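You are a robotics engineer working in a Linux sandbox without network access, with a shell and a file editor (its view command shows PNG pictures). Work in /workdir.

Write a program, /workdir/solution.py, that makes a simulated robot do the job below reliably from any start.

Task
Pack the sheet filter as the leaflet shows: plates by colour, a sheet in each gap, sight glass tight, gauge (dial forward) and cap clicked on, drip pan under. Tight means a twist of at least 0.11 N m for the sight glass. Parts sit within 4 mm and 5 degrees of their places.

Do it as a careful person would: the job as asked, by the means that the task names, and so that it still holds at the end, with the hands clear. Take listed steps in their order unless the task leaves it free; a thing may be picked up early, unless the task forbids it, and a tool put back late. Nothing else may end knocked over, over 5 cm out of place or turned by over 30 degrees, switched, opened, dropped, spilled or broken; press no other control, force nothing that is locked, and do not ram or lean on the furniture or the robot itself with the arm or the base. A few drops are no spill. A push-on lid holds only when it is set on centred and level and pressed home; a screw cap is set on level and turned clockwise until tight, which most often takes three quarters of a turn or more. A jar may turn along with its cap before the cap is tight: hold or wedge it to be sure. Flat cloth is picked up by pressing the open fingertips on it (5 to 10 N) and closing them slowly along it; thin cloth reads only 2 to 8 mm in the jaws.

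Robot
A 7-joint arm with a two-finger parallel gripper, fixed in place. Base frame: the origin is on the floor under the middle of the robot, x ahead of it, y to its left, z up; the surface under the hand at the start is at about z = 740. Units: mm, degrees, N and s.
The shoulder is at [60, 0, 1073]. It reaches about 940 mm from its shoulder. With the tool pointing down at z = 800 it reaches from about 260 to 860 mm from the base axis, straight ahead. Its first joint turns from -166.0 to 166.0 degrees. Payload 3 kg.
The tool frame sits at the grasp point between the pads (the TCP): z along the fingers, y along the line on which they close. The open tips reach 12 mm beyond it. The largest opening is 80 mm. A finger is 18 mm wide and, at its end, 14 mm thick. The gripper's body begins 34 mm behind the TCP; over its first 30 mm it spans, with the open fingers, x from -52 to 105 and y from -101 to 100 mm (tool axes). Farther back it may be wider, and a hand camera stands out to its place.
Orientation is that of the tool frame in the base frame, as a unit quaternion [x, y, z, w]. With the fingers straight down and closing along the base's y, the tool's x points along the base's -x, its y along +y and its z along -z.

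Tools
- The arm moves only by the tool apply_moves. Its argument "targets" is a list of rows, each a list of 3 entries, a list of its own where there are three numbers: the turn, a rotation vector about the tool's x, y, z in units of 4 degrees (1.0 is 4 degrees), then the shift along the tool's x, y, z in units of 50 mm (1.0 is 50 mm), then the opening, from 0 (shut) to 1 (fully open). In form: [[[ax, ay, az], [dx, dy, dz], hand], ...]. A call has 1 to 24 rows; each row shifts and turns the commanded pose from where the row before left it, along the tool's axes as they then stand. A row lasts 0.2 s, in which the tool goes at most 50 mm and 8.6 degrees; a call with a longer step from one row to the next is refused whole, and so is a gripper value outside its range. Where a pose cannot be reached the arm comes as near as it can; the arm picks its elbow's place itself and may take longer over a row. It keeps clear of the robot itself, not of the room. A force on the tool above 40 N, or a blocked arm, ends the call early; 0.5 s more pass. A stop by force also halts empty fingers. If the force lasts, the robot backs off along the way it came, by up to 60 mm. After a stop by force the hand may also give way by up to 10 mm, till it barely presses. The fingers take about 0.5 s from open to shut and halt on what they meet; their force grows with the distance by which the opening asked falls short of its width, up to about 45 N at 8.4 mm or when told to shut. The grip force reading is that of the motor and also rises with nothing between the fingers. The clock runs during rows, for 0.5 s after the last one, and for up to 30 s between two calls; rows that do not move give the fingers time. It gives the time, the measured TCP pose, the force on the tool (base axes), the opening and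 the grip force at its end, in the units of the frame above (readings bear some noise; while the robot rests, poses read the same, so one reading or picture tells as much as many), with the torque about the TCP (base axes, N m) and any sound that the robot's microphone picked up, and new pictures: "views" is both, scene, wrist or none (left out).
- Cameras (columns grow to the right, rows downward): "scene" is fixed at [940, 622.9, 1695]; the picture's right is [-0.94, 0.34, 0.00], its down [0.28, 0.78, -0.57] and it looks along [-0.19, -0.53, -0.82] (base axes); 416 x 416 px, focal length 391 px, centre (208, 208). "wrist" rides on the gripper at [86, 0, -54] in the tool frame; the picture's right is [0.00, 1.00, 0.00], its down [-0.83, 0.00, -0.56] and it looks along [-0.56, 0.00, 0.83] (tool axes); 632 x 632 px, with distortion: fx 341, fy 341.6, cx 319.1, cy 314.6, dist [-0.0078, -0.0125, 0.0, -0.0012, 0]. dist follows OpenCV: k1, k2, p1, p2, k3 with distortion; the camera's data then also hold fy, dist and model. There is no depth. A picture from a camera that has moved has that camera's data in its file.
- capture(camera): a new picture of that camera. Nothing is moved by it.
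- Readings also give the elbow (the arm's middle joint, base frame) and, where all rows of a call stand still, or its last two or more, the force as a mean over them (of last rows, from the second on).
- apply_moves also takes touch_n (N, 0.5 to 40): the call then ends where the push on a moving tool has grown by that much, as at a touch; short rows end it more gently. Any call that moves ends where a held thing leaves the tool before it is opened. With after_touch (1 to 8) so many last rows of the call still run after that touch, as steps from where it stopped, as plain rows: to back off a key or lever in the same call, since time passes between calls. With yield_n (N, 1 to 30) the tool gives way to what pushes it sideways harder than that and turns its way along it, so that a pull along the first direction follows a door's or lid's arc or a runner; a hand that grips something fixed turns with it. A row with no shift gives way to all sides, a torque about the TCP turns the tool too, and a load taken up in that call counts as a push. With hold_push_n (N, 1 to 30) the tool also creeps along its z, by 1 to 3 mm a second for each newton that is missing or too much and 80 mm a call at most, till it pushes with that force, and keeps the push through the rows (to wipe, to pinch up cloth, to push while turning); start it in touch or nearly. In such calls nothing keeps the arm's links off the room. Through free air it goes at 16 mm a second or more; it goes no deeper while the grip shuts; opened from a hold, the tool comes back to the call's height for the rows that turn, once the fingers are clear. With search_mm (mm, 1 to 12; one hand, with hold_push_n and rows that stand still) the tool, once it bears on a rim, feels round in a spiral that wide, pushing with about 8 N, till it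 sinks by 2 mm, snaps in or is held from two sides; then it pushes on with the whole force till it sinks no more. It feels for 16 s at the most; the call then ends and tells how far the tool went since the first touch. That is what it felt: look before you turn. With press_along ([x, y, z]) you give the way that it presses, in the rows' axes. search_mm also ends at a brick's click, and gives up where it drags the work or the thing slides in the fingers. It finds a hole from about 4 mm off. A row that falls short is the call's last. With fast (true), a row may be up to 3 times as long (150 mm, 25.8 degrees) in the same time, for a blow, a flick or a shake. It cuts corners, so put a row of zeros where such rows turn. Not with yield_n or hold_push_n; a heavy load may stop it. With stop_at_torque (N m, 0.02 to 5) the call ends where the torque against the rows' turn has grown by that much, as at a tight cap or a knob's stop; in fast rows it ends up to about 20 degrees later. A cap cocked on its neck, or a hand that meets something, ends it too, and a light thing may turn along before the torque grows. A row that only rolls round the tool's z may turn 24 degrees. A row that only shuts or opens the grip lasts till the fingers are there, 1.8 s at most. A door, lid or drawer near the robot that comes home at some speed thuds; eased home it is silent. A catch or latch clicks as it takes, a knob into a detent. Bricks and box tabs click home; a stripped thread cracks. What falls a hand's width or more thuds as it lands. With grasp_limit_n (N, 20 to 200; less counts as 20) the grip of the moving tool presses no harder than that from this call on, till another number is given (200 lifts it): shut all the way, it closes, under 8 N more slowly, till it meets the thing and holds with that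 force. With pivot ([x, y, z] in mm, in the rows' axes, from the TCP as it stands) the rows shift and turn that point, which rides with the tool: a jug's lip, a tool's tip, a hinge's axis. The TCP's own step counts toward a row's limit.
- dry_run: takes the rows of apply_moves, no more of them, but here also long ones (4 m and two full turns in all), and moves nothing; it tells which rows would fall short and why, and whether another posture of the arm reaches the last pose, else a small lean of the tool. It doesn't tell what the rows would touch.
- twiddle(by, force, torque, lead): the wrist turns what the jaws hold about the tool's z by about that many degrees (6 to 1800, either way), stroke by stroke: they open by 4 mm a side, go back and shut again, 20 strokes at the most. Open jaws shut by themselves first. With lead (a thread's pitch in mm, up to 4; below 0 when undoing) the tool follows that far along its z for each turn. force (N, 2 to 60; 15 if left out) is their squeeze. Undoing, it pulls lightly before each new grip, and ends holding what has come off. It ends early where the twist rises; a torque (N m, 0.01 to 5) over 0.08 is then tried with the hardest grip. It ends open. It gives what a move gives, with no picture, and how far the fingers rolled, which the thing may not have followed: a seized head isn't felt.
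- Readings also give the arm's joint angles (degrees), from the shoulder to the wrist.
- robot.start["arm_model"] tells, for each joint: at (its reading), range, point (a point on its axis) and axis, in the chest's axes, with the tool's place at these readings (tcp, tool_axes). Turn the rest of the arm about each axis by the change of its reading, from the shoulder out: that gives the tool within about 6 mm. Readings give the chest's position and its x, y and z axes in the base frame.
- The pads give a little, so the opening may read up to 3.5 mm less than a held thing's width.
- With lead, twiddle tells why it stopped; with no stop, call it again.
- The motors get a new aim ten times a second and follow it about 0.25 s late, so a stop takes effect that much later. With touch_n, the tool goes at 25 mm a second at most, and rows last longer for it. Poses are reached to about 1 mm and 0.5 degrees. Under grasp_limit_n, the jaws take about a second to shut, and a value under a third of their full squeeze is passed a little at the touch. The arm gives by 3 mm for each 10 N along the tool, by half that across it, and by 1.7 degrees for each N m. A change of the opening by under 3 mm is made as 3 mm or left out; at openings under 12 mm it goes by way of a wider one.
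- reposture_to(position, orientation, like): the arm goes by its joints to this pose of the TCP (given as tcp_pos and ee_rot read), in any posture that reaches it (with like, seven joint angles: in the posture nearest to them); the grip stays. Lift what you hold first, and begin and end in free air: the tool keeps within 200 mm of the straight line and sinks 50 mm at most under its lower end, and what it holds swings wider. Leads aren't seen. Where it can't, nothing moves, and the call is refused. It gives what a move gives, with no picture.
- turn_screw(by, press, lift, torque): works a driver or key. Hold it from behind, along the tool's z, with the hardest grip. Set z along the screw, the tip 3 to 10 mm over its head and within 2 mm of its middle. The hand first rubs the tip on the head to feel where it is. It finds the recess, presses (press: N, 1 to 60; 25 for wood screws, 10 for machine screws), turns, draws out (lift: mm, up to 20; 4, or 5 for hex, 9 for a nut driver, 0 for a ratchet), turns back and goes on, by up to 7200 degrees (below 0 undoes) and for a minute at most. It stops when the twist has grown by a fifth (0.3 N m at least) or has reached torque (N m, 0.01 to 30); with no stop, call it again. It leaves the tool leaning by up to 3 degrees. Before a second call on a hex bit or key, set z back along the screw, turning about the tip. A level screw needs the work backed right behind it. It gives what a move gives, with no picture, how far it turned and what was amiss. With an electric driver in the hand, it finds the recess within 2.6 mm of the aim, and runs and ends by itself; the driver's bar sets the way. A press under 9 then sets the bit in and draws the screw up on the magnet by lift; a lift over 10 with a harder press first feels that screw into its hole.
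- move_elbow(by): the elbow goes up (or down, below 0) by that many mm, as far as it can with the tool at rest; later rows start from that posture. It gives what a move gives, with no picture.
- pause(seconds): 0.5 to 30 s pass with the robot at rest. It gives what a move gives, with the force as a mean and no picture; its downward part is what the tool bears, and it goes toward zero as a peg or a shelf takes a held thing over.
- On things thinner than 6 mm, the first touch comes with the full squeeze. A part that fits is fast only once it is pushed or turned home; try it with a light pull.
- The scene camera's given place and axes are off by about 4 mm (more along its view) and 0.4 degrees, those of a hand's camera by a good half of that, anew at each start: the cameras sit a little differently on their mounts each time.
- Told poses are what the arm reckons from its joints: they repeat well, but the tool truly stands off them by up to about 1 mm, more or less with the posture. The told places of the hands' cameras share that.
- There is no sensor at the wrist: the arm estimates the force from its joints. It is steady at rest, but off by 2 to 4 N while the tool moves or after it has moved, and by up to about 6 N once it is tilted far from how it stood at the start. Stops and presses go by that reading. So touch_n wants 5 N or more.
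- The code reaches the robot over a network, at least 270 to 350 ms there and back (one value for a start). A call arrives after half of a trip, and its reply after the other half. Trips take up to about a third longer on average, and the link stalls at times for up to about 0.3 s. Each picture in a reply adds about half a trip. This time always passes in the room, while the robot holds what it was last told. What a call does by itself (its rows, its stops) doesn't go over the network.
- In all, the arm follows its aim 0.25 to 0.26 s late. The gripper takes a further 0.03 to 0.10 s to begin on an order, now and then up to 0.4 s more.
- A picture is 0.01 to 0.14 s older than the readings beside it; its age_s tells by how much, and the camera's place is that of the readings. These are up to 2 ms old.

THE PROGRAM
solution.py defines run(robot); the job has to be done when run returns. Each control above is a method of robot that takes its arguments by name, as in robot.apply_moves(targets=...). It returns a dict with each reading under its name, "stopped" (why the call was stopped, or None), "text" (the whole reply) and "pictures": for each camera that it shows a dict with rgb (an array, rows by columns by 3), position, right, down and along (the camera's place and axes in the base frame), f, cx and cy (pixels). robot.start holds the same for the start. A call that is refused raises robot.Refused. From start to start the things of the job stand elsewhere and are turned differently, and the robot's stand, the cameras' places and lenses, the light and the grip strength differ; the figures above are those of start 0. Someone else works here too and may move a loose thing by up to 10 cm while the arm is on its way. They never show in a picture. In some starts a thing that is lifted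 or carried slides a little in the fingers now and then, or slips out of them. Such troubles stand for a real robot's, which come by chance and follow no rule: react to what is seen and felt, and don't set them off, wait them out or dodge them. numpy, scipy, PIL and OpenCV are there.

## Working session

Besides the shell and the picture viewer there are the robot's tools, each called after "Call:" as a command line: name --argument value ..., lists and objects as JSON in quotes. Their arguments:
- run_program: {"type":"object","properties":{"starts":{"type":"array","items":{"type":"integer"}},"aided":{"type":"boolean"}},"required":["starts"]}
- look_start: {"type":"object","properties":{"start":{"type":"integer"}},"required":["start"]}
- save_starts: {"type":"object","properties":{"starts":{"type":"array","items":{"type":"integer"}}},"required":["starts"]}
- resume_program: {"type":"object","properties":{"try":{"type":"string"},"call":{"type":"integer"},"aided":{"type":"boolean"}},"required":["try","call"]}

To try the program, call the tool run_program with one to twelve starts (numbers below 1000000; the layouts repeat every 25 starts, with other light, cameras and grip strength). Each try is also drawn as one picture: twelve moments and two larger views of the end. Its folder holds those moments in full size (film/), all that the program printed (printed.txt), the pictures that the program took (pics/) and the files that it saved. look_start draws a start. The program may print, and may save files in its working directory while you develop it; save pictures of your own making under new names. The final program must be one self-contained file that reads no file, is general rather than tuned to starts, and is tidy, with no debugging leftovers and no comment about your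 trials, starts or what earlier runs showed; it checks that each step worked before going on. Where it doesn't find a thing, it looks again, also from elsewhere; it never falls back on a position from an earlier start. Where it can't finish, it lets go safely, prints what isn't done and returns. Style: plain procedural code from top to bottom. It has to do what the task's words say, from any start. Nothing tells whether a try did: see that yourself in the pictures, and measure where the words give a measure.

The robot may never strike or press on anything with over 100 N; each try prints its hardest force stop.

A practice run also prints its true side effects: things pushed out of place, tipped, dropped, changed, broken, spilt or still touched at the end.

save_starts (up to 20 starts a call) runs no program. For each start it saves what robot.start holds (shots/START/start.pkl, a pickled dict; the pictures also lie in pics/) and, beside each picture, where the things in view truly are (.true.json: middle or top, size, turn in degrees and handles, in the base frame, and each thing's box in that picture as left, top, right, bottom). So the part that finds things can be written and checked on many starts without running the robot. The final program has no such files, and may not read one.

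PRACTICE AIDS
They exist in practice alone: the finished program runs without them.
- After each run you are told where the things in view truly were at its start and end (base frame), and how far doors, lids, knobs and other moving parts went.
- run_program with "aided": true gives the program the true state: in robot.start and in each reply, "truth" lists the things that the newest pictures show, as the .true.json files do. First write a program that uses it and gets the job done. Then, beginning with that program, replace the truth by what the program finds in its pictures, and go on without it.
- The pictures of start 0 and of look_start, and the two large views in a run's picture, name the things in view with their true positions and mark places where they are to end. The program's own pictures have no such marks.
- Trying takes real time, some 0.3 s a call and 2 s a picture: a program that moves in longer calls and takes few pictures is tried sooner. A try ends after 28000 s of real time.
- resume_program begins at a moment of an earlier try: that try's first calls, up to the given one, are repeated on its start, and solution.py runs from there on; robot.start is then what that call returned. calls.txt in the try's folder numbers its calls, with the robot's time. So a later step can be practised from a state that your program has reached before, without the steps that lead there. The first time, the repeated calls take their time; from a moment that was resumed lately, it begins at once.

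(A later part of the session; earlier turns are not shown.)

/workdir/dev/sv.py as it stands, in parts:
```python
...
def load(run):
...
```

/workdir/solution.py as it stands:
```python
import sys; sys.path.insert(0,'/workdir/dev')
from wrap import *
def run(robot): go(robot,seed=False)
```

View /workdir/runs/045_start1036/film.png

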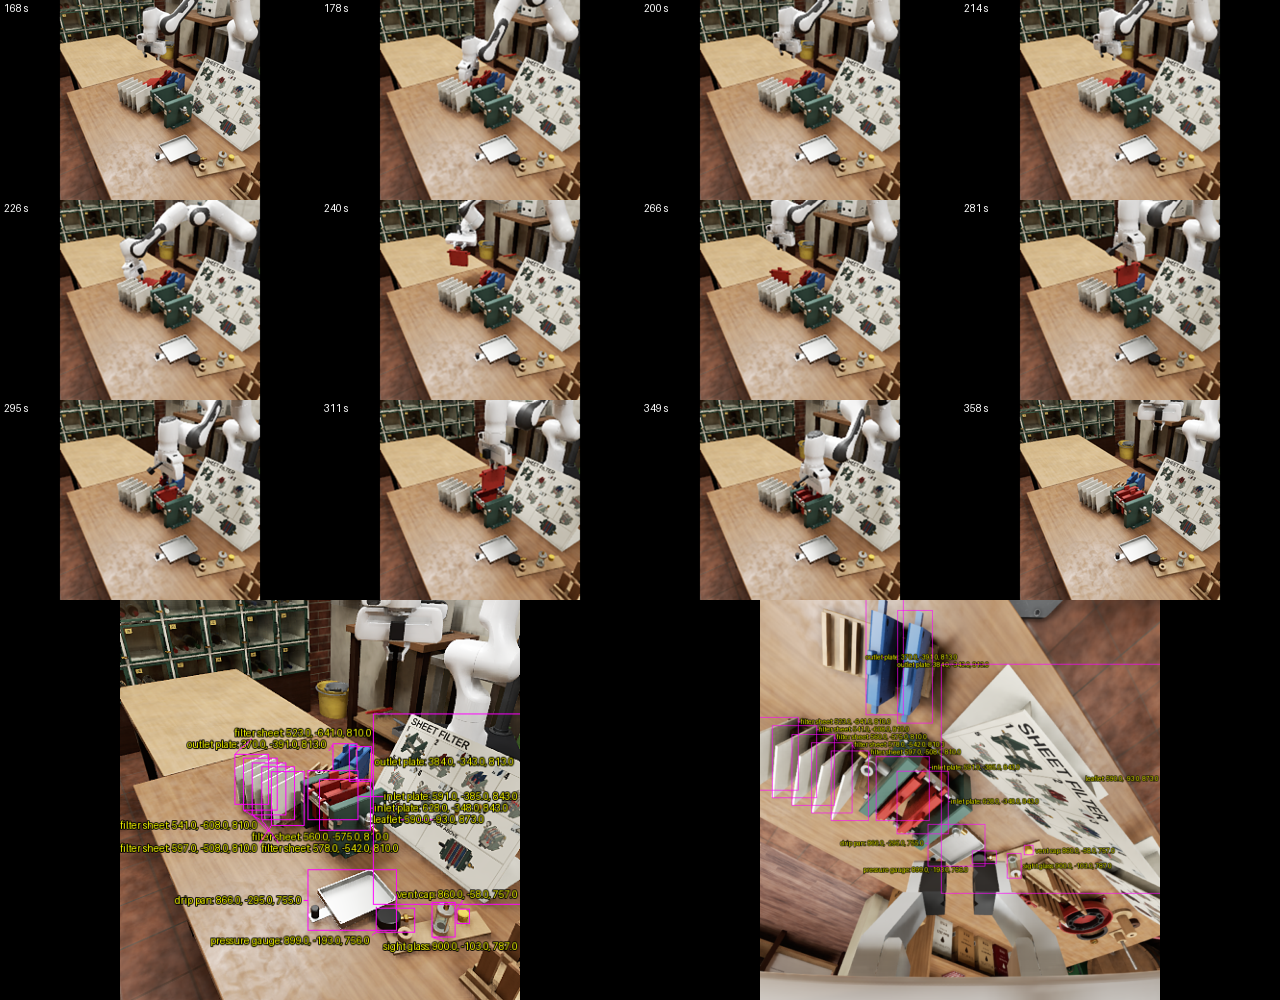

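Call:
run_program --starts '[1034,1050,1051,1052,1053,1054,1055,1056,1057,1058,1059,1060]'

```text
start 1034: the program ran to its end; ended at 908 s after 383 calls; force stops 0; side effects: none; picture: runs/046_start1034/film.png
truly, at the start (base frame, mm): inlet plate middle [733.0, 412.0, 813.0], turned -69.0 degrees; outlet plate middle [769.0, 319.0, 813.0], turned -69.0 degrees; inlet plate middle [751.0, 366.0, 813.0], turned -69.0 degrees; outlet plate middle [787.0, 272.0, 813.0], turned -69.0 degrees; filter sheet middle [501.0, 315.0, 810.0], turned -83.0 degrees; filter sheet middle [506.0, 277.0, 810.0], turned -83.0 degrees; filter sheet middle [510.0, 239.0, 810.0], turned -83.0 degrees; filter sheet middle [515.0, 202.0, 810.0], turned -83.0 degrees; filter sheet middle [519.0, 164.0, 810.0], turned -83.0 degrees; drip pan middle [619.0, -124.0, 755.0], turned 73.0 degrees; pressure gauge middle [594.0, -254.0, 752.0], turned -17.0 degrees; sight glass middle [713.0, -286.0, 776.0], turned -79.0 degrees; vent cap middle [736.0, -282.0, 757.0], turned -79.0 degrees
truly, at the end (base frame, mm): inlet plate middle [662.0, 104.0, 843.0], turned -90.0 degrees; outlet plate middle [661.0, 78.0, 843.0], turned -90.0 degrees; inlet plate middle [661.0, 52.0, 843.0], turned -90.0 degrees; outlet plate middle [661.0, 26.0, 843.0], turned -90.0 degrees; filter sheet middle [661.0, 13.0, 840.0], turned -90.0 degrees; filter sheet middle [661.0, 39.0, 840.0], turned -90.0 degrees; filter sheet middle [660.0, 65.0, 840.0], turned -90.0 degrees; filter sheet middle [660.0, 91.0, 840.0], turned -90.0 degrees; filter sheet middle [661.0, 117.0, 840.0], turned -90.0 degrees; drip pan middle [637.0, 66.0, 755.0], turned -90.0 degrees; pressure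 gauge middle [662.0, 179.0, 895.0], turned -91.0 degrees; sight glass middle [660.0, -49.0, 891.0], turned 59.0 degrees; vent cap middle [660.0, -49.0, 928.0], turned -75.0 degrees
The filter is packed.
1455

start 1050: the program ran to its end; ended at 1062 s after 497 calls; force stops 0; side effects: none; picture: runs/046_start1050/film.png
truly, at the start (base frame, mm): inlet plate middle [532.0, -252.0, 813.0], turned 98.0 degrees; outlet plate middle [518.0, -153.0, 813.0], turned 98.0 degrees; inlet plate middle [525.0, -203.0, 813.0], turned 98.0 degrees; outlet plate middle [510.0, -104.0, 813.0], turned 98.0 degrees; filter sheet middle [809.0, -257.0, 810.0], turned 77.0 degrees; filter sheet middle [818.0, -220.0, 810.0], turned 77.0 degrees; filter sheet middle [826.0, -182.0, 810.0], turned 77.0 degrees; filter sheet middle [834.0, -145.0, 810.0], turned 77.0 degrees; filter sheet middle [842.0, -108.0, 810.0], turned 77.0 degrees; drip pan middle [791.0, 313.0, 755.0], turned 77.0 degrees; pressure gauge middle [838.0, 453.0, 790.0], turned 76.0 degrees; sight glass middle [775.0, 454.0, 763.0], turned 151.0 degrees; vent cap middle [695.0, 489.0, 757.0], turned 76.0 degrees; plate holder middle [521.0, -178.0, 753.0], turned 98.0 degrees
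truly, at the end (base frame, mm): inlet plate middle [689.0, 47.0, 843.0], turned 90.0 degrees; outlet plate middle [689.0, 72.0, 843.0], turned 90.0 degrees; inlet plate middle [690.0, 98.0, 843.0], turned 90.0 degrees; outlet plate middle [689.0, 124.0, 843.0], turned 90.0 degrees; filter sheet middle [690.0, 33.0, 840.0], turned 90.0 degrees; filter sheet middle [690.0, 59.0, 840.0], turned 90.0 degrees; filter sheet middle [690.0, 85.0, 840.0], turned 90.0 degrees; filter sheet middle [691.0, 111.0, 840.0], turned 90.0 degrees; filter sheet middle [690.0, 137.0, 840.0], turned 90.0 degrees; drip pan middle [708.0, 86.0, 755.0], turned 90.0 degrees; pressure gauge middle [688.0, -29.0, 895.0], turned 90.0 degrees; sight glass middle [690.0, 199.0, 891.0], turned -62.0 degrees; vent cap middle [690.0, 199.0, 928.0], turned 36.0 degrees; plate holder middle [521.0, -178.0, 753.0], turned 98.0 degrees
The filter is packed.
1398

start 1051: the program ran to its end; ended at 901 s after 397 calls; force stops 0; side effects: none; picture: runs/046_start1051/film.png
truly, at the start (base frame, mm): inlet plate middle [545.0, -409.0, 813.0], turned 118.0 degrees; outlet plate middle [499.0, -321.0, 813.0], turned 118.0 degrees; inlet plate middle [522.0, -365.0, 813.0], turned 118.0 degrees; outlet plate middle [475.0, -277.0, 813.0], turned 118.0 degrees; filter sheet middle [784.0, -365.0, 810.0], turned 120.0 degrees; filter sheet middle [765.0, -332.0, 810.0], turned 120.0 degrees; filter sheet middle [746.0, -299.0, 810.0], turned 120.0 degrees; filter sheet middle [727.0, -266.0, 810.0], turned 120.0 degrees; filter sheet middle [709.0, -233.0, 810.0], turned 120.0 degrees; drip pan middle [745.0, 156.0, 755.0], turned 112.0 degrees; pressure gauge middle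 [750.0, 375.0, 751.0], turned 69.0 degrees; sight glass middle [699.0, 324.0, 787.0], turned 74.0 degrees; vent cap middle [640.0, 360.0, 757.0], turned 171.0 degrees; plate holder middle [510.0, -343.0, 753.0], turned 118.0 degrees
truly, at the end (base frame, mm): inlet plate middle [639.0, -103.0, 843.0], turned 90.0 degrees; outlet plate middle [639.0, -77.0, 843.0], turned 90.0 degrees; inlet plate middle [639.0, -51.0, 843.0], turned 90.0 degrees; outlet plate middle [639.0, -26.0, 843.0], turned 90.0 degrees; filter sheet middle [639.0, -116.0, 840.0], turned 90.0 degrees; filter sheet middle [640.0, -91.0, 840.0], turned 90.0 degrees; filter sheet middle [639.0, -65.0, 840.0], turned 90.0 degrees; filter sheet middle [639.0, -39.0, 840.0], turned 90.0 degrees; filter sheet middle [640.0, -13.0, 840.0], turned 90.0 degrees; drip pan middle [658.0, -65.0, 755.0], turned 90.0 degrees; pressure gauge middle [638.0, -179.0, 895.0], turned 87.0 degrees; sight glass middle [640.0, 49.0, 891.0], turned 29.0 degrees; vent cap middle [640.0, 49.0, 928.0], turned 100.0 degrees
The filter is packed.
1311

start 1052: the program ran to its end; ended at 1042 s after 453 calls; force stops 0; side effects: none; picture: runs/046_start1052/film.png
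truly, at the start (base frame, mm): inlet plate middle [793.0, 357.0, 813.0], turned -90.0 degrees; outlet plate middle [794.0, 257.0, 813.0], turned -90.0 degrees; inlet plate middle [793.0, 307.0, 813.0], turned -90.0 degrees; outlet plate middle [794.0, 207.0, 813.0], turned -90.0 degrees; filter sheet middle [496.0, 279.0, 810.0], turned -98.0 degrees; filter sheet middle [491.0, 242.0, 810.0], turned -98.0 degrees; filter sheet middle [486.0, 204.0, 810.0], turned -98.0 degrees; filter sheet middle [481.0, 166.0, 810.0], turned -98.0 degrees; filter sheet middle [476.0, 129.0, 810.0], turned -98.0 degrees; drip pan middle [636.0, -99.0, 755.0], turned -95.0 degrees; pressure gauge middle [607.0, -215.0, 790.0], turned -108.0 degrees; sight glass middle [701.0, -240.0, 764.0], turned -13.0 degrees; vent cap middle [747.0, -261.0, 757.0], turned -108.0 degrees
truly, at the end (base frame, mm): inlet plate middle [662.0, 103.0, 843.0], turned -90.0 degrees; outlet plate middle [660.0, 78.0, 843.0], turned -90.0 degrees; inlet plate middle [661.0, 51.0, 843.0], turned -90.0 degrees; outlet plate middle [660.0, 27.0, 843.0], turned -90.0 degrees; filter sheet middle [661.0, 13.0, 840.0], turned -90.0 degrees; filter sheet middle [660.0, 39.0, 840.0], turned -90.0 degrees; filter sheet middle [660.0, 65.0, 840.0], turned -90.0 degrees; filter sheet middle [660.0, 91.0, 840.0], turned -90.0 degrees; filter sheet middle [660.0, 118.0, 840.0], turned -90.0 degrees; drip pan middle [639.0, 65.0, 755.0], turned -90.0 degrees; pressure gauge middle [662.0, 179.0, 895.0], turned -90.0 degrees; sight glass middle [660.0, -49.0, 891.0], turned -161.0 degrees; vent cap middle [660.0, -49.0, 928.0], turned -134.0 degrees
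The filter is packed.
1531

start 1053: the program ran to its end; ended at 932 s after 398 calls; force stops 0; side effects: none; picture: runs/046_start1053/film.png
truly, at the start (base frame, mm): inlet plate middle [402.0, -203.0, 813.0], turned 72.0 degrees; outlet plate middle [433.0, -108.0, 813.0], turned 72.0 degrees; inlet plate middle [417.0, -156.0, 813.0], turned 72.0 degrees; outlet plate middle [448.0, -61.0, 813.0], turned 72.0 degrees; filter sheet middle [594.0, -229.0, 810.0], turned 55.0 degrees; filter sheet middle [616.0, -198.0, 810.0], turned 55.0 degrees; filter sheet middle [638.0, -167.0, 810.0], turned 55.0 degrees; filter sheet middle [660.0, -136.0, 810.0], turned 55.0 degrees; filter sheet middle [682.0, -105.0, 810.0], turned 55.0 degrees; drip pan middle [550.0, 316.0, 755.0], turned 110.0 degrees; pressure gauge middle [607.0, 497.0, 790.0], turned 101.0 degrees; sight glass middle [524.0, 492.0, 764.0], turned -58.0 degrees; vent cap middle [463.0, 470.0, 757.0], turned 101.0 degrees; leaflet middle [310.0, 383.0, 873.0], turned 91.0 degrees; oak stave middle [502.0, 631.0, 800.0], turned 90.0 degrees; fittings board middle [537.0, 484.0, 752.0], turned 101.0 degrees
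truly, at the end (base frame, mm): inlet plate middle [539.0, 97.0, 843.0], turned 90.0 degrees; outlet plate middle [540.0, 121.0, 843.0], turned 90.0 degrees; inlet plate middle [540.0, 149.0, 843.0], turned 90.0 degrees; outlet plate middle [541.0, 174.0, 843.0], turned 90.0 degrees; filter sheet middle [541.0, 187.0, 840.0], turned 90.0 degrees; filter sheet middle [539.0, 161.0, 840.0], turned 90.0 degrees; filter sheet middle [539.0, 135.0, 840.0], turned 90.0 degrees; filter sheet middle [540.0, 109.0, 840.0], turned 90.0 degrees; filter sheet middle [540.0, 83.0, 840.0], turned 90.0 degrees; drip pan middle [559.0, 135.0, 755.0], turned 90.0 degrees; pressure gauge middle [538.0, 21.0, 895.0], turned 90.0 degrees; sight glass middle [540.0, 249.0, 891.0], turned 169.0 degrees; vent cap middle [540.0, 249.0, 928.0], turned -125.0 degrees; leaflet middle [310.0, 383.0, 873.0], turned 91.0 degrees
The filter is packed.
1381

start 1054: the program ran to its end; ended at 1112 s after 506 calls; force stops 0; side effects: none; picture: runs/046_start1054/film.png
truly, at the start (base frame, mm): inlet plate middle [460.0, -162.0, 813.0], turned 107.0 degrees; outlet plate middle [431.0, -66.0, 813.0], turned 107.0 degrees; inlet plate middle [446.0, -114.0, 813.0], turned 107.0 degrees; outlet plate middle [417.0, -19.0, 813.0], turned 107.0 degrees; filter sheet middle [771.0, -142.0, 810.0], turned 96.0 degrees; filter sheet middle [767.0, -104.0, 810.0], turned 96.0 degrees; filter sheet middle [763.0, -66.0, 810.0], turned 96.0 degrees; filter sheet middle [759.0, -28.0, 810.0], turned 96.0 degrees; filter sheet middle [754.0, 9.0, 810.0], turned 96.0 degrees; drip pan middle [618.0, 364.0, 755.0], turned 65.0 degrees; pressure gauge middle [647.0, 499.0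, 790.0], turned 86.0 degrees; sight glass middle [570.0, 505.0, 787.0], turned 86.0 degrees; vent cap middle [491.0, 527.0, 757.0], turned 29.0 degrees; leaflet middle [353.0, 332.0, 873.0], turned 89.0 degrees
truly, at the end (base frame, mm): inlet plate middle [590.0, 97.0, 843.0], turned 90.0 degrees; outlet plate middle [589.0, 122.0, 843.0], turned 90.0 degrees; inlet plate middle [589.0, 148.0, 843.0], turned 90.0 degrees; outlet plate middle [589.0, 174.0, 843.0], turned 90.0 degrees; filter sheet middle [590.0, 187.0, 840.0], turned 90.0 degrees; filter sheet middle [591.0, 161.0, 840.0], turned 90.0 degrees; filter sheet middle [590.0, 135.0, 840.0], turned 90.0 degrees; filter sheet middle [590.0, 109.0, 840.0], turned 90.0 degrees; filter sheet middle [590.0, 83.0, 840.0], turned 90.0 degrees; drip pan middle [609.0, 134.0, 755.0], turned 90.0 degrees; pressure gauge middle [588.0, 21.0, 895.0], turned 90.0 degrees; sight glass middle [590.0, 249.0, 891.0], turned 57.0 degrees; vent cap middle [590.0, 249.0, 928.0], turned -17.0 degrees; leaflet middle [353.0, 332.0, 873.0], turned 89.0 degrees
The filter is packed.
1570

start 1055: the program ran to its end; ended at 824 s after 353 calls; force stops 0; side effects: none; picture: runs/046_start1055/film.png
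truly, at the start (base frame, mm): inlet plate middle [216.0, -402.0, 813.0], turned 36.0 degrees; outlet plate middle [296.0, -343.0, 813.0], turned 36.0 degrees; inlet plate middle [256.0, -372.0, 813.0], turned 36.0 degrees; outlet plate middle [337.0, -313.0, 813.0], turned 36.0 degrees; filter sheet middle [479.0, -595.0, 810.0], turned 55.0 degrees; filter sheet middle [501.0, -564.0, 810.0], turned 55.0 degrees; filter sheet middle [523.0, -533.0, 810.0], turned 55.0 degrees; filter sheet middle [545.0, -502.0, 810.0], turned 55.0 degrees; filter sheet middle [566.0, -471.0, 810.0], turned 55.0 degrees; drip pan middle [754.0, -224.0, 755.0], turned 18.0 degrees; pressure gauge middle [885.0, -96.0, 790.0], turned 40.0 degrees; sight glass middle [836.0, -37.0, 787.0], turned 40.0 degrees; vent cap middle [790.0, 16.0, 757.0], turned 40.0 degrees; leaflet middle [489.0, -34.0, 873.0], turned 50.0 degrees; plate holder middle [276.0, -358.0, 753.0], turned 36.0 degrees
truly, at the end (base frame, mm): inlet plate middle [521.0, -313.0, 843.0], turned 45.0 degrees; outlet plate middle [539.0, -296.0, 843.0], turned 45.0 degrees; inlet plate middle [558.0, -277.0, 843.0], turned 45.0 degrees; outlet plate middle [576.0, -259.0, 843.0], turned 45.0 degrees; filter sheet middle [511.0, -322.0, 840.0], turned 45.0 degrees; filter sheet middle [530.0, -304.0, 840.0], turned 45.0 degrees; filter sheet middle [548.0, -285.0, 840.0], turned 45.0 degrees; filter sheet middle [566.0, -267.0, 840.0], turned 45.0 degrees; filter sheet middle [585.0, -250.0, 840.0], turned 45.0 degrees; drip pan middle [561.0, -299.0, 755.0], turned 45.0 degrees; pressure gauge middle [466.0, -365.0, 895.0], turned 45.0 degrees; sight glass middle [629.0, -206.0, 891.0], turned -7.0 degrees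; vent cap middle [629.0, -206.0, 928.0], turned 12.0 degrees; leaflet middle [489.0, -34.0, 873.0], turned 50.0 degrees
The filter is packed.
1184

start 1056: the program ran to its end; ended at 851 s after 367 calls; force stops 0; side effects: none; picture: runs/046_start1056/film.png
truly, at the start (base frame, mm): inlet plate middle [386.0, -264.0, 813.0], turned 97.0 degrees; outlet plate middle [373.0, -165.0, 813.0], turned 97.0 degrees; inlet plate middle [379.0, -214.0, 813.0], turned 97.0 degrees; outlet plate middle [367.0, -115.0, 813.0], turned 97.0 degrees; filter sheet middle [629.0, -160.0, 810.0], turned 63.0 degrees; filter sheet middle [646.0, -126.0, 810.0], turned 63.0 degrees; filter sheet middle [664.0, -92.0, 810.0], turned 63.0 degrees; filter sheet middle [681.0, -59.0, 810.0], turned 63.0 degrees; filter sheet middle [699.0, -25.0, 810.0], turned 63.0 degrees; drip pan middle [567.0, 295.0, 755.0], turned 118.0 degrees; pressure gauge middle [651.0, 458.0, 790.0], turned 98.0 degrees; sight glass middle [574.0, 447.0, 787.0], turned 98.0 degrees; vent cap middle [505.0, 437.0, 757.0], turned 98.0 degrees; leaflet middle [323.0, 274.0, 873.0], turned 84.0 degrees; sheet holder middle [664.0, -92.0, 757.0], turned 63.0 degrees; plate holder middle [376.0, -190.0, 753.0], turned 97.0 degrees
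truly, at the end (base frame, mm): inlet plate middle [540.0, 47.0, 843.0], turned 90.0 degrees; outlet plate middle [540.0, 71.0, 843.0], turned 90.0 degrees; inlet plate middle [540.0, 99.0, 843.0], turned 90.0 degrees; outlet plate middle [539.0, 123.0, 843.0], turned 90.0 degrees; filter sheet middle [540.0, 137.0, 840.0], turned 90.0 degrees; filter sheet middle [540.0, 111.0, 840.0], turned 90.0 degrees; filter sheet middle [539.0, 84.0, 840.0], turned 90.0 degrees; filter sheet middle [540.0, 59.0, 840.0], turned 90.0 degrees; filter sheet middle [540.0, 33.0, 840.0], turned 90.0 degrees; drip pan middle [557.0, 84.0, 755.0], turned 90.0 degrees; pressure gauge middle [538.0, -29.0, 895.0], turned 90.0 degrees; sight glass middle [540.0, 199.0, 891.0], turned 136.0 degrees; vent cap middle [540.0, 199.0, 928.0], turned 155.0 degrees; leaflet middle [323.0, 274.0, 873.0], turned 84.0 degrees; sheet holder middle [664.0, -92.0, 757.0], turned 63.0 degrees; plate holder middle [376.0, -190.0, 753.0], turned 97.0 degrees
The filter is packed.
1297

start 1057: the program ran to its end; ended at 926 s after 413 calls; force stops 0; side effects: none; picture: runs/046_start1057/film.png
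truly, at the start (base frame, mm): inlet plate middle [296.0, -417.0, 813.0], turned 65.0 degrees; outlet plate middle [338.0, -326.0, 813.0], turned 65.0 degrees; inlet plate middle [317.0, -371.0, 813.0], turned 65.0 degrees; outlet plate middle [359.0, -280.0, 813.0], turned 65.0 degrees; filter sheet middle [474.0, -573.0, 810.0], turned 61.0 degrees; filter sheet middle [493.0, -540.0, 810.0], turned 61.0 degrees; filter sheet middle [511.0, -507.0, 810.0], turned 61.0 degrees; filter sheet middle [530.0, -473.0, 810.0], turned 61.0 degrees; filter sheet middle [548.0, -440.0, 810.0], turned 61.0 degrees; drip pan middle [795.0, -160.0, 755.0], turned 54.0 degrees; pressure gauge middle [950.0, -144.0, 790.0], turned 32.0 degrees; sight glass middle [904.0, -98.0, 763.0], turned -148.0 degrees; vent cap middle [872.0, -19.0, 757.0], turned 32.0 degrees; leaflet middle [532.0, 17.0, 873.0], turned 51.0 degrees; plate holder middle [327.0, -348.0, 753.0], turned 65.0 degrees
truly, at the end (base frame, mm): inlet plate middle [556.0, -279.0, 843.0], turned 45.0 degrees; outlet plate middle [574.0, -260.0, 843.0], turned 45.0 degrees; inlet plate middle [593.0, -241.0, 843.0], turned 45.0 degrees; outlet plate middle [611.0, -223.0, 843.0], turned 45.0 degrees; filter sheet middle [546.0, -288.0, 840.0], turned 45.0 degrees; filter sheet middle [565.0, -269.0, 840.0], turned 45.0 degrees; filter sheet middle [583.0, -251.0, 840.0], turned 45.0 degrees; filter sheet middle [601.0, -232.0, 840.0], turned 45.0 degrees; filter sheet middle [620.0, -215.0, 840.0], turned 45.0 degrees; drip pan middle [597.0, -265.0, 755.0], turned 45.0 degrees; pressure gauge middle [501.0, -330.0, 895.0], turned 46.0 degrees; sight glass middle [664.0, -170.0, 891.0], turned -32.0 degrees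; vent cap middle [664.0, -170.0, 928.0], turned -2.0 degrees; leaflet middle [532.0, 17.0, 873.0], turned 51.0 degrees
The filter is packed.
1308

start 1058: the program ran to its end; ended at 927 s after 413 calls; force stops 0; side effects: none; picture: runs/046_start1058/film.png
truly, at the start (base frame, mm): inlet plate middle [513.0, -180.0, 813.0], turned 81.0 degrees; outlet plate middle [528.0, -81.0, 813.0], turned 81.0 degrees; inlet plate middle [520.0, -131.0, 813.0], turned 81.0 degrees; outlet plate middle [536.0, -32.0, 813.0], turned 81.0 degrees; filter sheet middle [861.0, -78.0, 810.0], turned 90.0 degrees; filter sheet middle [861.0, -40.0, 810.0], turned 90.0 degrees; filter sheet middle [861.0, -2.0, 810.0], turned 90.0 degrees; filter sheet middle [861.0, 36.0, 810.0], turned 90.0 degrees; filter sheet middle [861.0, 74.0, 810.0], turned 90.0 degrees; drip pan middle [730.0, 328.0, 755.0], turned 121.0 degrees; pressure gauge middle [794.0, 482.0, 790.0], turned 79.0 degrees; sight glass middle [702.0, 502.0, 764.0], turned 120.0 degrees; vent cap middle [650.0, 510.0, 757.0], turned 79.0 degrees; leaflet middle [401.0, 402.0, 873.0], turned 89.0 degrees
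truly, at the end (base frame, mm): inlet plate middle [639.0, 97.0, 843.0], turned 90.0 degrees; outlet plate middle [639.0, 122.0, 843.0], turned 90.0 degrees; inlet plate middle [640.0, 149.0, 843.0], turned 90.0 degrees; outlet plate middle [639.0, 174.0, 843.0], turned 90.0 degrees; filter sheet middle [640.0, 187.0, 840.0], turned 90.0 degrees; filter sheet middle [639.0, 162.0, 840.0], turned 90.0 degrees; filter sheet middle [640.0, 134.0, 840.0], turned 90.0 degrees; filter sheet middle [640.0, 110.0, 840.0], turned 90.0 degrees; filter sheet middle [640.0, 82.0, 840.0], turned 90.0 degrees; drip pan middle [659.0, 135.0, 755.0], turned 90.0 degrees; pressure gauge middle [638.0, 21.0, 895.0], turned 88.0 degrees; sight glass middle [640.0, 249.0, 891.0], turned 41.0 degrees; vent cap middle [640.0, 249.0, 928.0], turned -57.0 degrees; leaflet middle [401.0, 402.0, 873.0], turned 89.0 degrees
The filter is packed.
1251

start 1059: the program ran to its end; ended at 926 s after 387 calls; force stops 0; side effects: none; picture: runs/046_start1059/film.png
truly, at the start (base frame, mm): inlet plate middle [733.0, 412.0, 813.0], turned -69.0 degrees; outlet plate middle [769.0, 319.0, 813.0], turned -69.0 degrees; inlet plate middle [751.0, 366.0, 813.0], turned -69.0 degrees; outlet plate middle [787.0, 272.0, 813.0], turned -69.0 degrees; filter sheet middle [501.0, 315.0, 810.0], turned -83.0 degrees; filter sheet middle [506.0, 277.0, 810.0], turned -83.0 degrees; filter sheet middle [510.0, 239.0, 810.0], turned -83.0 degrees; filter sheet middle [515.0, 202.0, 810.0], turned -83.0 degrees; filter sheet middle [519.0, 164.0, 810.0], turned -83.0 degrees; drip pan middle [619.0, -124.0, 755.0], turned 73.0 degrees; pressure gauge middle [594.0, -254.0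, 752.0], turned -17.0 degrees; sight glass middle [713.0, -286.0, 776.0], turned -79.0 degrees; vent cap middle [736.0, -282.0, 757.0], turned -79.0 degrees; sheet holder middle [510.0, 239.0, 757.0], turned -83.0 degrees
truly, at the end (base frame, mm): inlet plate middle [660.0, 105.0, 843.0], turned -90.0 degrees; outlet plate middle [660.0, 78.0, 843.0], turned -90.0 degrees; inlet plate middle [661.0, 52.0, 843.0], turned -90.0 degrees; outlet plate middle [661.0, 26.0, 843.0], turned -90.0 degrees; filter sheet middle [660.0, 12.0, 840.0], turned -90.0 degrees; filter sheet middle [661.0, 38.0, 840.0], turned -90.0 degrees; filter sheet middle [661.0, 65.0, 840.0], turned -90.0 degrees; filter sheet middle [660.0, 91.0, 840.0], turned -90.0 degrees; filter sheet middle [660.0, 118.0, 840.0], turned -90.0 degrees; drip pan middle [638.0, 65.0, 755.0], turned -90.0 degrees; pressure gauge middle [662.0, 179.0, 895.0], turned -93.0 degrees; sight glass middle [660.0, -49.0, 891.0], turned 76.0 degrees; vent cap middle [660.0, -49.0, 928.0], turned -94.0 degrees
The filter is packed.
1471

start 1060: the program did not end by itself; ended at 789 s after 343 calls; force stops 0; side effects: none; picture: runs/046_start1060/film.png
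truly, at the start (base frame, mm): inlet plate middle [419.0, -85.0, 813.0], turned 119.0 degrees; outlet plate middle [371.0, 3.0, 813.0], turned 119.0 degrees; inlet plate middle [395.0, -41.0, 813.0], turned 119.0 degrees; outlet plate middle [347.0, 47.0, 813.0], turned 119.0 degrees; filter sheet middle [717.0, -220.0, 810.0], turned 111.0 degrees; filter sheet middle [704.0, -184.0, 810.0], turned 111.0 degrees; filter sheet middle [691.0, -149.0, 810.0], turned 111.0 degrees; filter sheet middle [677.0, -113.0, 810.0], turned 111.0 degrees; filter sheet middle [664.0, -78.0, 810.0], turned 111.0 degrees; drip pan middle [656.0, 376.0, 755.0], turned 93.0 degrees; pressure gauge middle [759.0, 483.0, 790.0], turned 77.0 degrees; sight glass middle [683.0, 500.0, 787.0], turned 77.0 degrees; vent cap middle [612.0, 534.0, 757.0], turned 41.0 degrees; leaflet middle [368.0, 326.0, 873.0], turned 95.0 degrees; plate holder middle [383.0, -19.0, 753.0], turned 119.0 degrees
truly, at the end (base frame, mm): inlet plate middle [589.0, 97.0, 843.0], turned 90.0 degrees; outlet plate middle [590.0, 122.0, 843.0], turned 90.0 degrees; inlet plate middle [589.0, 147.0, 843.0], turned 90.0 degrees; outlet plate middle [590.0, 174.0, 843.0], turned 90.0 degrees; filter sheet middle [590.0, 83.0, 840.0], turned 90.0 degrees; filter sheet middle [590.0, 110.0, 840.0], turned 90.0 degrees; filter sheet middle [589.0, 134.0, 840.0], turned 90.0 degrees; filter sheet middle [590.0, 161.0, 840.0], turned 90.0 degrees; filter sheet middle [590.0, 187.0, 840.0], turned 90.0 degrees; drip pan middle [686.0, 135.0, 755.0], turned 90.0 degrees; sight glass middle [590.0, 249.0, 891.0], turned -140.0 degrees; vent cap middle [590.0, 249.0, 928.0], turned 55.0 degrees; sheet holder middle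 [691.0, -149.0, 757.0], turned 111.0 degrees; plate holder middle [383.0, -19.0, 753.0], turned 119.0 degrees; fittings board middle [688.0, 499.0, 752.0], turned 77.0 degrees; leaflet middle [368.0, 326.0, 873.0], turned 95.0 degrees
```

```bash
cd /workdir; cat runs/046_start1060/printed.txt | tail -20; tail -25 runs/046_start1060/log.txt | cut -c1-210; tail -4 runs/046_start1060/calls.txt; ls -la --time-style=full-iso runs/046_start1060 | head; cat /tmp/kin.out | cut -c1-150; dmesg 2>/dev/null | tail -5; free -m
```

```text
  [325] 729.5 apply n1  [848.2, 135.2, 782.1] F [-1.2, -0.2, 0.7] w 17.7 40.7 q [10, 64, -1, 63, -2, 43, 12]
  [326] 731.3 apply n3 {'touch_n': 8} [848.1, 134.4, 759.4] F [-0.9, -0.4, 3.6] w 17.7 41.0 q [10, 67, -1, 60, -2, 42, 11]
set down left 0.0 over 0.3
  [327] 732.4 apply n1  [847.9, 134.5, 759.4] F [-0.9, 0.9, -1.0] w 17.7 41.1 q [10, 67, -1, 60, -2, 42, 11]
  [328] 733.8 apply n2  [848.2, 134.5, 759.7] F [-0.2, 1.4, 0.4] w 31.7 0.1 q [10, 67, -1, 60, -2, 42, 11] mean force: [-0.28, 1.25, 0.14]
  [329] 735.5 apply n4  [839.4, 134.4, 808.1] F [-1.1, 2.5, -1.4] w 31.7 0.1 q [10, 59, -1, 68, -2, 43, 12]
  [330] capture wrist
confirm1 drip pan moved [0.3 0.1] colour 0.98 0.84 [-1.000e-01 -1.781e+02  1.000e-01] yaw 0.1 tilt 0.2
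off 0.2 0.2
stroke -178 to -98 grip [-50. -33.  18.] lean 8 o22
  [331] 767.5 apply n2  [839.4, 134.1, 808.6] F [-0.8, 2.6, -1.1] w 21.7 0.0 q [10, 59, -1, 68, -2, 43, 12] mean force: [-0.81, 2.43, -1.11]
  [332] 772.9 repos n0  [805.9, 84.2, 807.0] F [-1.4, 1.5, 0.4] w 21.7 0.0 q [6, 63, 1, 57, 0, 68, -174]
  [333] capture wrist
confirm1 drip pan moved [0.3 0. ] colour 0.60 0.81 [  -0.  -178.3    0. ] yaw -0.0 tilt 0.0
  [334] 774.6 apply n1  [804.2, 84.0, 788.0] F [-3.6, 2.1, 0.1] w 21.7 0.0 q [5, 64, 1, 58, 0, 66, -174]
  [335] 776.7 apply n3 {'touch_n': 8} [799.9, 83.9, 757.3] F [-2.8, 2.9, 0.9] w 21.7 0.1 q [7, 67, 0, 58, 2, 64, -174]
  [336] 778.2 apply n2  [800.0, 83.9, 757.5] F [-3.5, 3.3, 0.9] w 2.7 40.8 q [7, 67, 0, 58, 2, 64, -174] mean force: [-2.71, 3.2, 1.03]
  [337] 779.4 apply n1  [799.0, 84.6, 758.0] F [-2.6, 3.4, -0.9] w 2.7 40.8 q [7, 66, -1, 58, 2, 63, -174]
  [338] 783.5 apply n9 {'touch_n': 8} [719.6, 84.0, 759.2] F [-0.4, 2.3, -0.1] w 2.7 40.8 q [7, 50, 0, 90, 1, 48, -173]
  [339] 784.5 apply n1  [719.6, 84.0, 757.6] F [-1.0, 2.2, 1.5] w 2.7 41.3 q [7, 50, 0, 90, 1, 48, -174]
  [340] 785.6 apply n1  [719.6, 84.2, 757.6] F [-0.5, 2.5, 1.3] w 2.7 40.9 q [7, 50, 0, 90, 1, 48, -174] mean force: [-0.86, 2.46, 1.36]
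  [341] 787.1 apply n2  [719.6, 84.1, 757.7] F [-1.1, 2.7, 1.0] w 16.7 0.1 q [7, 50, 0, 90, 1, 48, -174] mean force: [-0.98, 2.73, 1.08]
  [342] 788.7 apply n4  [726.0, 84.1, 807.2] F [-1.6, 4.6, -0.8] w 16.7 0.1 q [8, 45, -1, 90, 2, 53, -174]
  [343] capture wrist
confirm1 drip pan moved [0.5 0.1] colour 0.48 0.72 [  0.2 -98.1   0.1] yaw 0.0 tilt 0.1
340 785.6 s apply_moves
341 787.1 s apply_moves
342 788.7 s apply_moves
343 789.1 s capture
total 93668
drwxr-xr-x   4 agent agent     4096 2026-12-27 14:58:08.642831642 +0000 .
drwxr-xr-x 166 agent agent     4096 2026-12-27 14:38:40.362782366 +0000 ..
-rw-r--r--   1 agent agent     7850 1970-01-01 00:00:00.000000000 +0000 calls.txt
drwxr-xr-x   2 agent agent     4096 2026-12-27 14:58:06.774831563 +0000 film
-rw-r--r--   1 agent agent  1274342 1970-01-01 00:00:00.000000000 +0000 film.png
-rw-r--r--   1 agent agent   175245 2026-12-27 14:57:11.066829214 +0000 kept.pkl
-rw-r--r--   1 agent agent 94373951 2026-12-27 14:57:07.666829070 +0000 log.pkl
-rw-r--r--   1 agent agent    40923 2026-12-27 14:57:11.066829214 +0000 log.txt
drwxr-xr-x   2 agent agent     4096 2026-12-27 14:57:07.575518316 +0000 pics
               total        used        free      shared  buff/cache   available
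Mem:            3984         847        2976          13         396        3137
Swap:              0           0           0
```

```bash
cd /workdir && for d in runs/*_start53; do echo $d; tail -5 $d/printed.txt; tail -3 $d/log.txt | cut -c1-200; done; for d in runs/046_*; do echo $d $(stat -c '%y' $d/log.txt $d/solution.py $d/film.png| cut -c12-19); done; python3 dev/sm.py 046 400
```

```text
runs/026_start53
leaflet 0.40 [255.4 230.6   0. ] yaw 1.6 tilt 0.0
plate holder 0.70 [-266.9  112.8    0. ] yaw -18.1 tilt 0.0
sheet holder 0.66 [-301.6 -100.     0. ] yaw 144.6 tilt 0.0
runs/046_start1034 15:03:01 14:38:40 00:00:00
runs/046_start1050 15:01:44 14:38:23 00:00:00
runs/046_start1051 14:59:59 14:38:07 00:00:00
runs/046_start1052 15:03:36 14:38:04 00:00:00
runs/046_start1053 15:01:47 14:38:40 00:00:00
runs/046_start1054 15:04:33 14:38:19 00:00:00
runs/046_start1055 14:58:10 14:38:23 00:00:00
runs/046_start1056 14:59:43 14:38:04 00:00:00
runs/046_start1057 14:59:57 14:38:07 00:00:00
runs/046_start1058 14:59:15 14:38:21 00:00:00
runs/046_start1059 15:03:14 14:38:36 00:00:00
runs/046_start1060 14:57:11 14:38:37 00:00:00
## 046_start1034 cap 0.13; 2 sheet 1 mv4.8 col0.6 sh0.95; 2 sheet 3 mv4.3 col0.91 sh0.91; plan gauge: direct 156 best 156 of 193 here 181 there 319; hand gauge 0.43 -0.8 0.1 -0.1 0.1 0.1 -0.1; plan sight glass: direct inf best 127 of 55 here 12 there 1; 2 cap mv1.0 col0.55 sh0.15; stroke -179 to -74 grip [0 -8119] lean 10 o36; stroke -73 to -23 grip [0 -8120] lean 20 o36
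## 046_start1050 2 sheet 5 mv8.3 col0.64 sh0.94; sheet 5 off 1.6 3.9; plan drip pan: direct inf best 166 of 42 here 92 there 19; drip pan off 330.8 179.9;    refused reposture_to it found no way there; nothing moved; 2 gauge mv3.3 col0.86 sh0.67; room: drag; 2 gauge mv2.6 col0.2 sh0.21; hand gauge 0.46 0.4 -0 0 -0.2 -0.1 0.1; 2 sight glass mv2.2 col0.44 sh0.27; plan sight glass: direct inf best 245 of 109 here 6 t
## 046_start1051 STOP second red  [55] 1stopped in row 4: the held thing left the tool; the commanded pose is now the measured one; TROUBLE the second red plate slipped out of the fingers; 2 second red plate mv3.2 col0.39 sh0.33; second red off 336.0 27.8; 2 sheet 1 mv7.7 col0.58 sh0.98; sheet 1 off 1.6 3.3; 2 sheet 2 mv4.2 col0.02 sh0.89; 2 sheet 3 mv3.5 col0.56 sh0.98; plan gauge: direct inf best 290 of 193 here
## 046_start1052 STOP sheet 1  [107] stopped in row 7: the held thing left the tool; the commanded pose is now the measured one; TROUBLE the sheet 1 slipped out of the fingers; 2 sheet 1 mv7.9 col0.2 sh0.33; sheet 1 off 134.0 9.1; 2 sight glass mv5.2 col0.68 sh0.44; plan sight glass: direct inf best 201 of 109 here 15 there 1; STOP sight glass  [290] stopped in row 3: the held thing left the tool; the commanded po
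## 046_start1053 2 sheet 4 mv4.7 col0.64 sh0.99; 2 sheet 5 mv7.4 col0.65 sh0.77; sheet 5 off 3.8 3.1; hand sheet 5 0.9 -0.1 -0.1 1.9 0.1 2.5 -0.2; 2 sight glass mv3.4 col0.52 sh0.36; plan sight glass: direct inf best 178 of 55 here 15 there 1; hand sight glass 0.7 -4 -0.3 1.8 -0.1 -2.9 -0.1; 2 sight glass mv5.8 col0.67 sh0.4; 2 cap mv18.5 col0.49 sh0.21; stroke -178 to -35 grip [0 -8119] lean 10 o36; stroke -33 to
## 046_start1054 cap 0.34; hand sheet 1 0.5 -1.6 -0 2.8 0.1 15.7 0; sheet 1 set down left 77.1 over 92.1; hand sheet 1 0.47 0.7 0 0.2 0.1 -0.8 0; sheet 1 set down left 73.8 over 88.3; sheet 1 set down left 79.4 over 94.4; hand sheet 1 0.45 0 -0.3 -1 -0.3 -0.5 0.4; STOP sheet 1  [133] stopped in row 4: the held thing left the tool; the commanded pose is now the measured one; TROUBLE the sheet 1 slipped out of the f
## 046_start1055 cap 0.39; 2 sheet 1 mv5.9 col0.56 sh0.93; stroke -178 to -101 grip [-50 -3317] lean 4 o22; stroke -102 to -35 grip [0 -8119] lean 10 o36; stroke -34 to -20 grip [ 0 -102 25] lean 140 o0
## 046_start1056 2 sheet 5 mv3.3 col0.67 sh0.99; 2 gauge mv5.0 col0.92 sh0.77; hand sight glass 0.48 0.3 0.2 -0.8 -0.1 -1 -0; stroke -178 to -35 grip [0 -8119] lean 10 o36; stroke -37 to -20 grip [0 -8121] lean 30 o36; 1 drip pan mv3.1 col0.47 sh0.57; stroke -24 to -20 grip [0 -8121] lean 30 o36; 1 drip pan mv0.8 col0.39 sh0.51; 1 drip pan mv1.9 col0.51 sh0.5; 2 drip pan mv4.6 col0.42 sh0.76
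## 046_start1057 room: drag; hand gauge 0.42 0.7 -0.7 0.5 -4.3 -0.1 1.6; 2 sight glass mv5.9 col0.64 sh0.6; plan sight glass: direct inf best 225 of 109 here 2 there 1; plan sight glass: direct inf best 125 of 55 here 17 there 1; hand sight glass 0.71 -4.8 -0.3 4 -0.1 -0.1 -0.1; hand drip pan 0.85 -2.9 -0.1 7.6 0.2 1.3 -0.1; stroke -178 to -101 grip [-50 -3317] lean 4 o22; stroke -100 to -35 grip [0 -8119] lean 10
## 046_start1058 cap 0.32; 2 sheet 3 mv3.8 col0.11 sh0.87; hand gauge 0.44 0.8 0.2 -1.1 -0.1 0 0; 1 gauge mv1.8 col0.77 sh0.38; 2 gauge mv4.4 col0.95 sh0.75; 2 sight glass mv3.1 col0.62 sh0.74; plan sight glass: direct inf best 226 of 109 here 6 there 1; 2 sight glass mv3.3 col0.61 sh0.69; plan sight glass: direct inf best 131 of 55 here 12 there 1; 1 sight glass mv0.5 col0.58 sh0.5; 1 sight glass mv0.8 col0.72 sh
## 046_start1059 cap 0.14; 2 sheet 1 mv7.3 col0.6 sh0.92; sheet 1 off 1.5 3.3; hand sheet 4 0.8 5.2 -0.2 15.8 0.2 5.1 -0.3; sheet 4 set down left 5.8 over 5.1;    refused reposture_to it found no way there; nothing moved;    refused reposture_to it found no way there; nothing moved; plan gauge: direct 156 best 156 of 193 here 179 there 319; hand gauge 0.49 -0.9 -0.2 0.4 -0 0.1 0; plan sight glass: direct inf best 
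## 046_start1060 plan second blue plate: direct 154 best 154 of 115 here 8 there 31; 2 sheet 1 mv3.9 col0.56 sh0.95; 1 gauge mv0.7 col0.5 sh0.48; STOP drip pan  [304] stopped in row 3: the held thing left the tool; the commanded pose is now the measured one; TROUBLE the drip pan slipped out of the fingers; 2 drip pan mv10.9 col0.85 sh0.87; drip pan off 261.4 2.9; stroke -178 to -98 grip [-50 -3318] lean 8 o22
```

```bash
cd /workdir && ls start0 start0/pics looks 2>/dev/null | head -30; python3 -c "
import json
d=json.load(open('shots/2000/pics/000_scene.true.json')); print(json.dumps(d)[:1500])"; for s in 1034 1059 1052 1056; do echo == $s; grep -E "^(stroke|confirm. drip|TROUBLE)" runs/046_start$s/log.txt | tail -7 | cut -c1-150; done; ls dev/*.md notes* 2>/dev/null
```

```text
start0:
pics

start0/pics:
000_scene.json
000_scene.png
000_wrist.json
000_wrist.png
{"time_s": 0.0, "things": [{"name": "inlet plate", "centre": [532.0, -252.0, 813.0], "size": [20.0, 152.0, 126.0], "yaw": 98.0, "tilt": 0, "foot_top_z": [750.0, 876.0], "box": [196, 120, 230, 157]}, {"name": "outlet plate", "centre": [518.0, -153.0, 813.0], "size": [20.0, 152.0, 126.0], "yaw": 98.0, "tilt": 0, "foot_top_z": [750.0, 876.0], "box": [214, 134, 248, 172]}, {"name": "inlet plate", "centre": [525.0, -203.0, 813.0], "size": [20.0, 152.0, 126.0], "yaw": 98.0, "tilt": 0, "foot_top_z": [750.0, 876.0], "box": [204, 127, 239, 164]}, {"name": "outlet plate", "centre": [510.0, -104.0, 813.0], "size": [20.0, 152.0, 126.0], "yaw": 98.0, "tilt": 0, "foot_top_z": [750.0, 876.0], "box": [223, 141, 258, 176]}, {"name": "filter sheet", "centre": [809.0, -257.0, 810.0], "size": [4.0, 120.0, 120.0], "yaw": 77.0, "tilt": 0, "foot_top_z": [750.0, 870.0], "box": [122, 144, 159, 159]}, {"name": "filter sheet", "centre":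 [818.0, -220.0, 810.0], "size": [4.0, 120.0, 120.0], "yaw": 77.0, "tilt": 0, "foot_top_z": [750.0, 870.0], "box": [124, 152, 161, 166]}, {"name": "filter sheet", "centre": [826.0, -183.0, 810.0], "size": [4.0, 120.0, 120.0], "yaw": 77.0, "tilt": 0, "foot_top_z": [750.0, 870.0], "box": [125, 159, 164, 175]}, {"name": "filter sheet", "centre": [834.0, -146.0, 810.0], "size": [4.0, 120.0, 120.0], "yaw": 77.0, "tilt": 0, "foot_top_z": [750.0, 870.0], "box": [127, 167, 167, 183]}, {"name": "filter sheet", "centre": [842.0, -109.0, 810.0], "size": [4.0, 120.0, 120.0], "yaw": 
== 1034
confirm2 drip pan moved [0.8 0.1] colour 0.75 0.75 [   0.4 -178.7    0. ] yaw -0.1 tilt 0.0
stroke -179 to -74 grip [  0. -81.  19.] lean 10 o36
confirm1 drip pan moved [0.7 0.1] colour 0.75 0.74 [ 1.000e-01 -1.781e+02  0.000e+00] yaw -0.0 tilt 0.0
confirm1 drip pan moved [0.8 0.5] colour 0.66 0.73 [  0.7 -73.2  -0.5] yaw -0.4 tilt 0.2
stroke -73 to -23 grip [  0. -81.  20.] lean 20 o36
confirm1 drip pan moved [0.3 0.2] colour 0.64 0.84 [  0.9 -72.9  -0.5] yaw -0.5 tilt 0.2
confirm1 drip pan moved [0.2 0.4] colour 0.57 0.72 [ -0.7 -23.5  -0.3] yaw 0.5 tilt 0.1
== 1059
confirm2 drip pan moved [0.9 0.2] colour 0.76 0.74 [   0.8 -177.5    0. ] yaw -0.2 tilt 0.0
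stroke -178 to -74 grip [  0. -81.  19.] lean 10 o36
confirm1 drip pan moved [0.2 0.1] colour 0.73 0.82 [   0.6 -177.5    0. ] yaw -0.1 tilt 0.0
confirm1 drip pan moved [0.3 0.2] colour 0.68 0.78 [  0.7 -73.5  -0.1] yaw -0.0 tilt 0.0
stroke -73 to -23 grip [  0. -81.  20.] lean 20 o36
confirm1 drip pan moved [0.2 0.1] colour 0.59 0.89 [  0.5 -73.3  -0.1] yaw 0.1 tilt 0.0
confirm1 drip pan moved [0.7 0.1] colour 0.63 0.70 [ -0.2 -22.8  -0.1] yaw 0.3 tilt 0.2
== 1052
stroke -178 to -74 grip [  0. -81.  19.] lean 10 o36
confirm1 drip pan moved [0.3 0. ] colour 0.78 0.74 [   0.3 -178.     0. ] yaw -0.0 tilt 0.0
confirm1 drip pan moved [0.3 0. ] colour 0.63 0.81 [ -0.3 -74.   -0.4] yaw -0.2 tilt 0.2
stroke -74 to -23 grip [  0. -81.  20.] lean 20 o36
confirm1 drip pan moved [1.  0.1] colour 0.62 0.87 [  0.3 -74.9  -0.4] yaw -0.3 tilt 0.2
confirm1 drip pan moved [1.2 0.2] colour 0.55 0.73 [ -0.1 -22.2  -0.3] yaw 0.0 tilt 0.1
TROUBLE again: the arm can't get there (it found no way there; nothing moved)
== 1056
stroke -37 to -20 grip [  0. -81.  21.] lean 30 o36
confirm1 drip pan moved [0.2 0.1] colour 0.45 0.71 [  0.3 -36.7   0.5] yaw -0.1 tilt 0.2
confirm1 drip pan moved [3.1 0.3] colour 0.47 0.57 [  0.6 -23.7   1.3] yaw -0.3 tilt 0.2
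stroke -24 to -20 grip [  0. -81.  21.] lean 30 o36
confirm1 drip pan moved [0.8 0. ] colour 0.39 0.51 [  0.6 -24.5   1.3] yaw -0.3 tilt 0.2
confirm1 drip pan moved [1.9 0.2] colour 0.51 0.50 [ -0.2 -21.6   1.5] yaw 0.1 tilt 0.3
confirm2 drip pan moved [4.6 0.3] colour 0.42 0.76 [ -0.4 -19.    0. ] yaw 0.2 tilt 0.0
```

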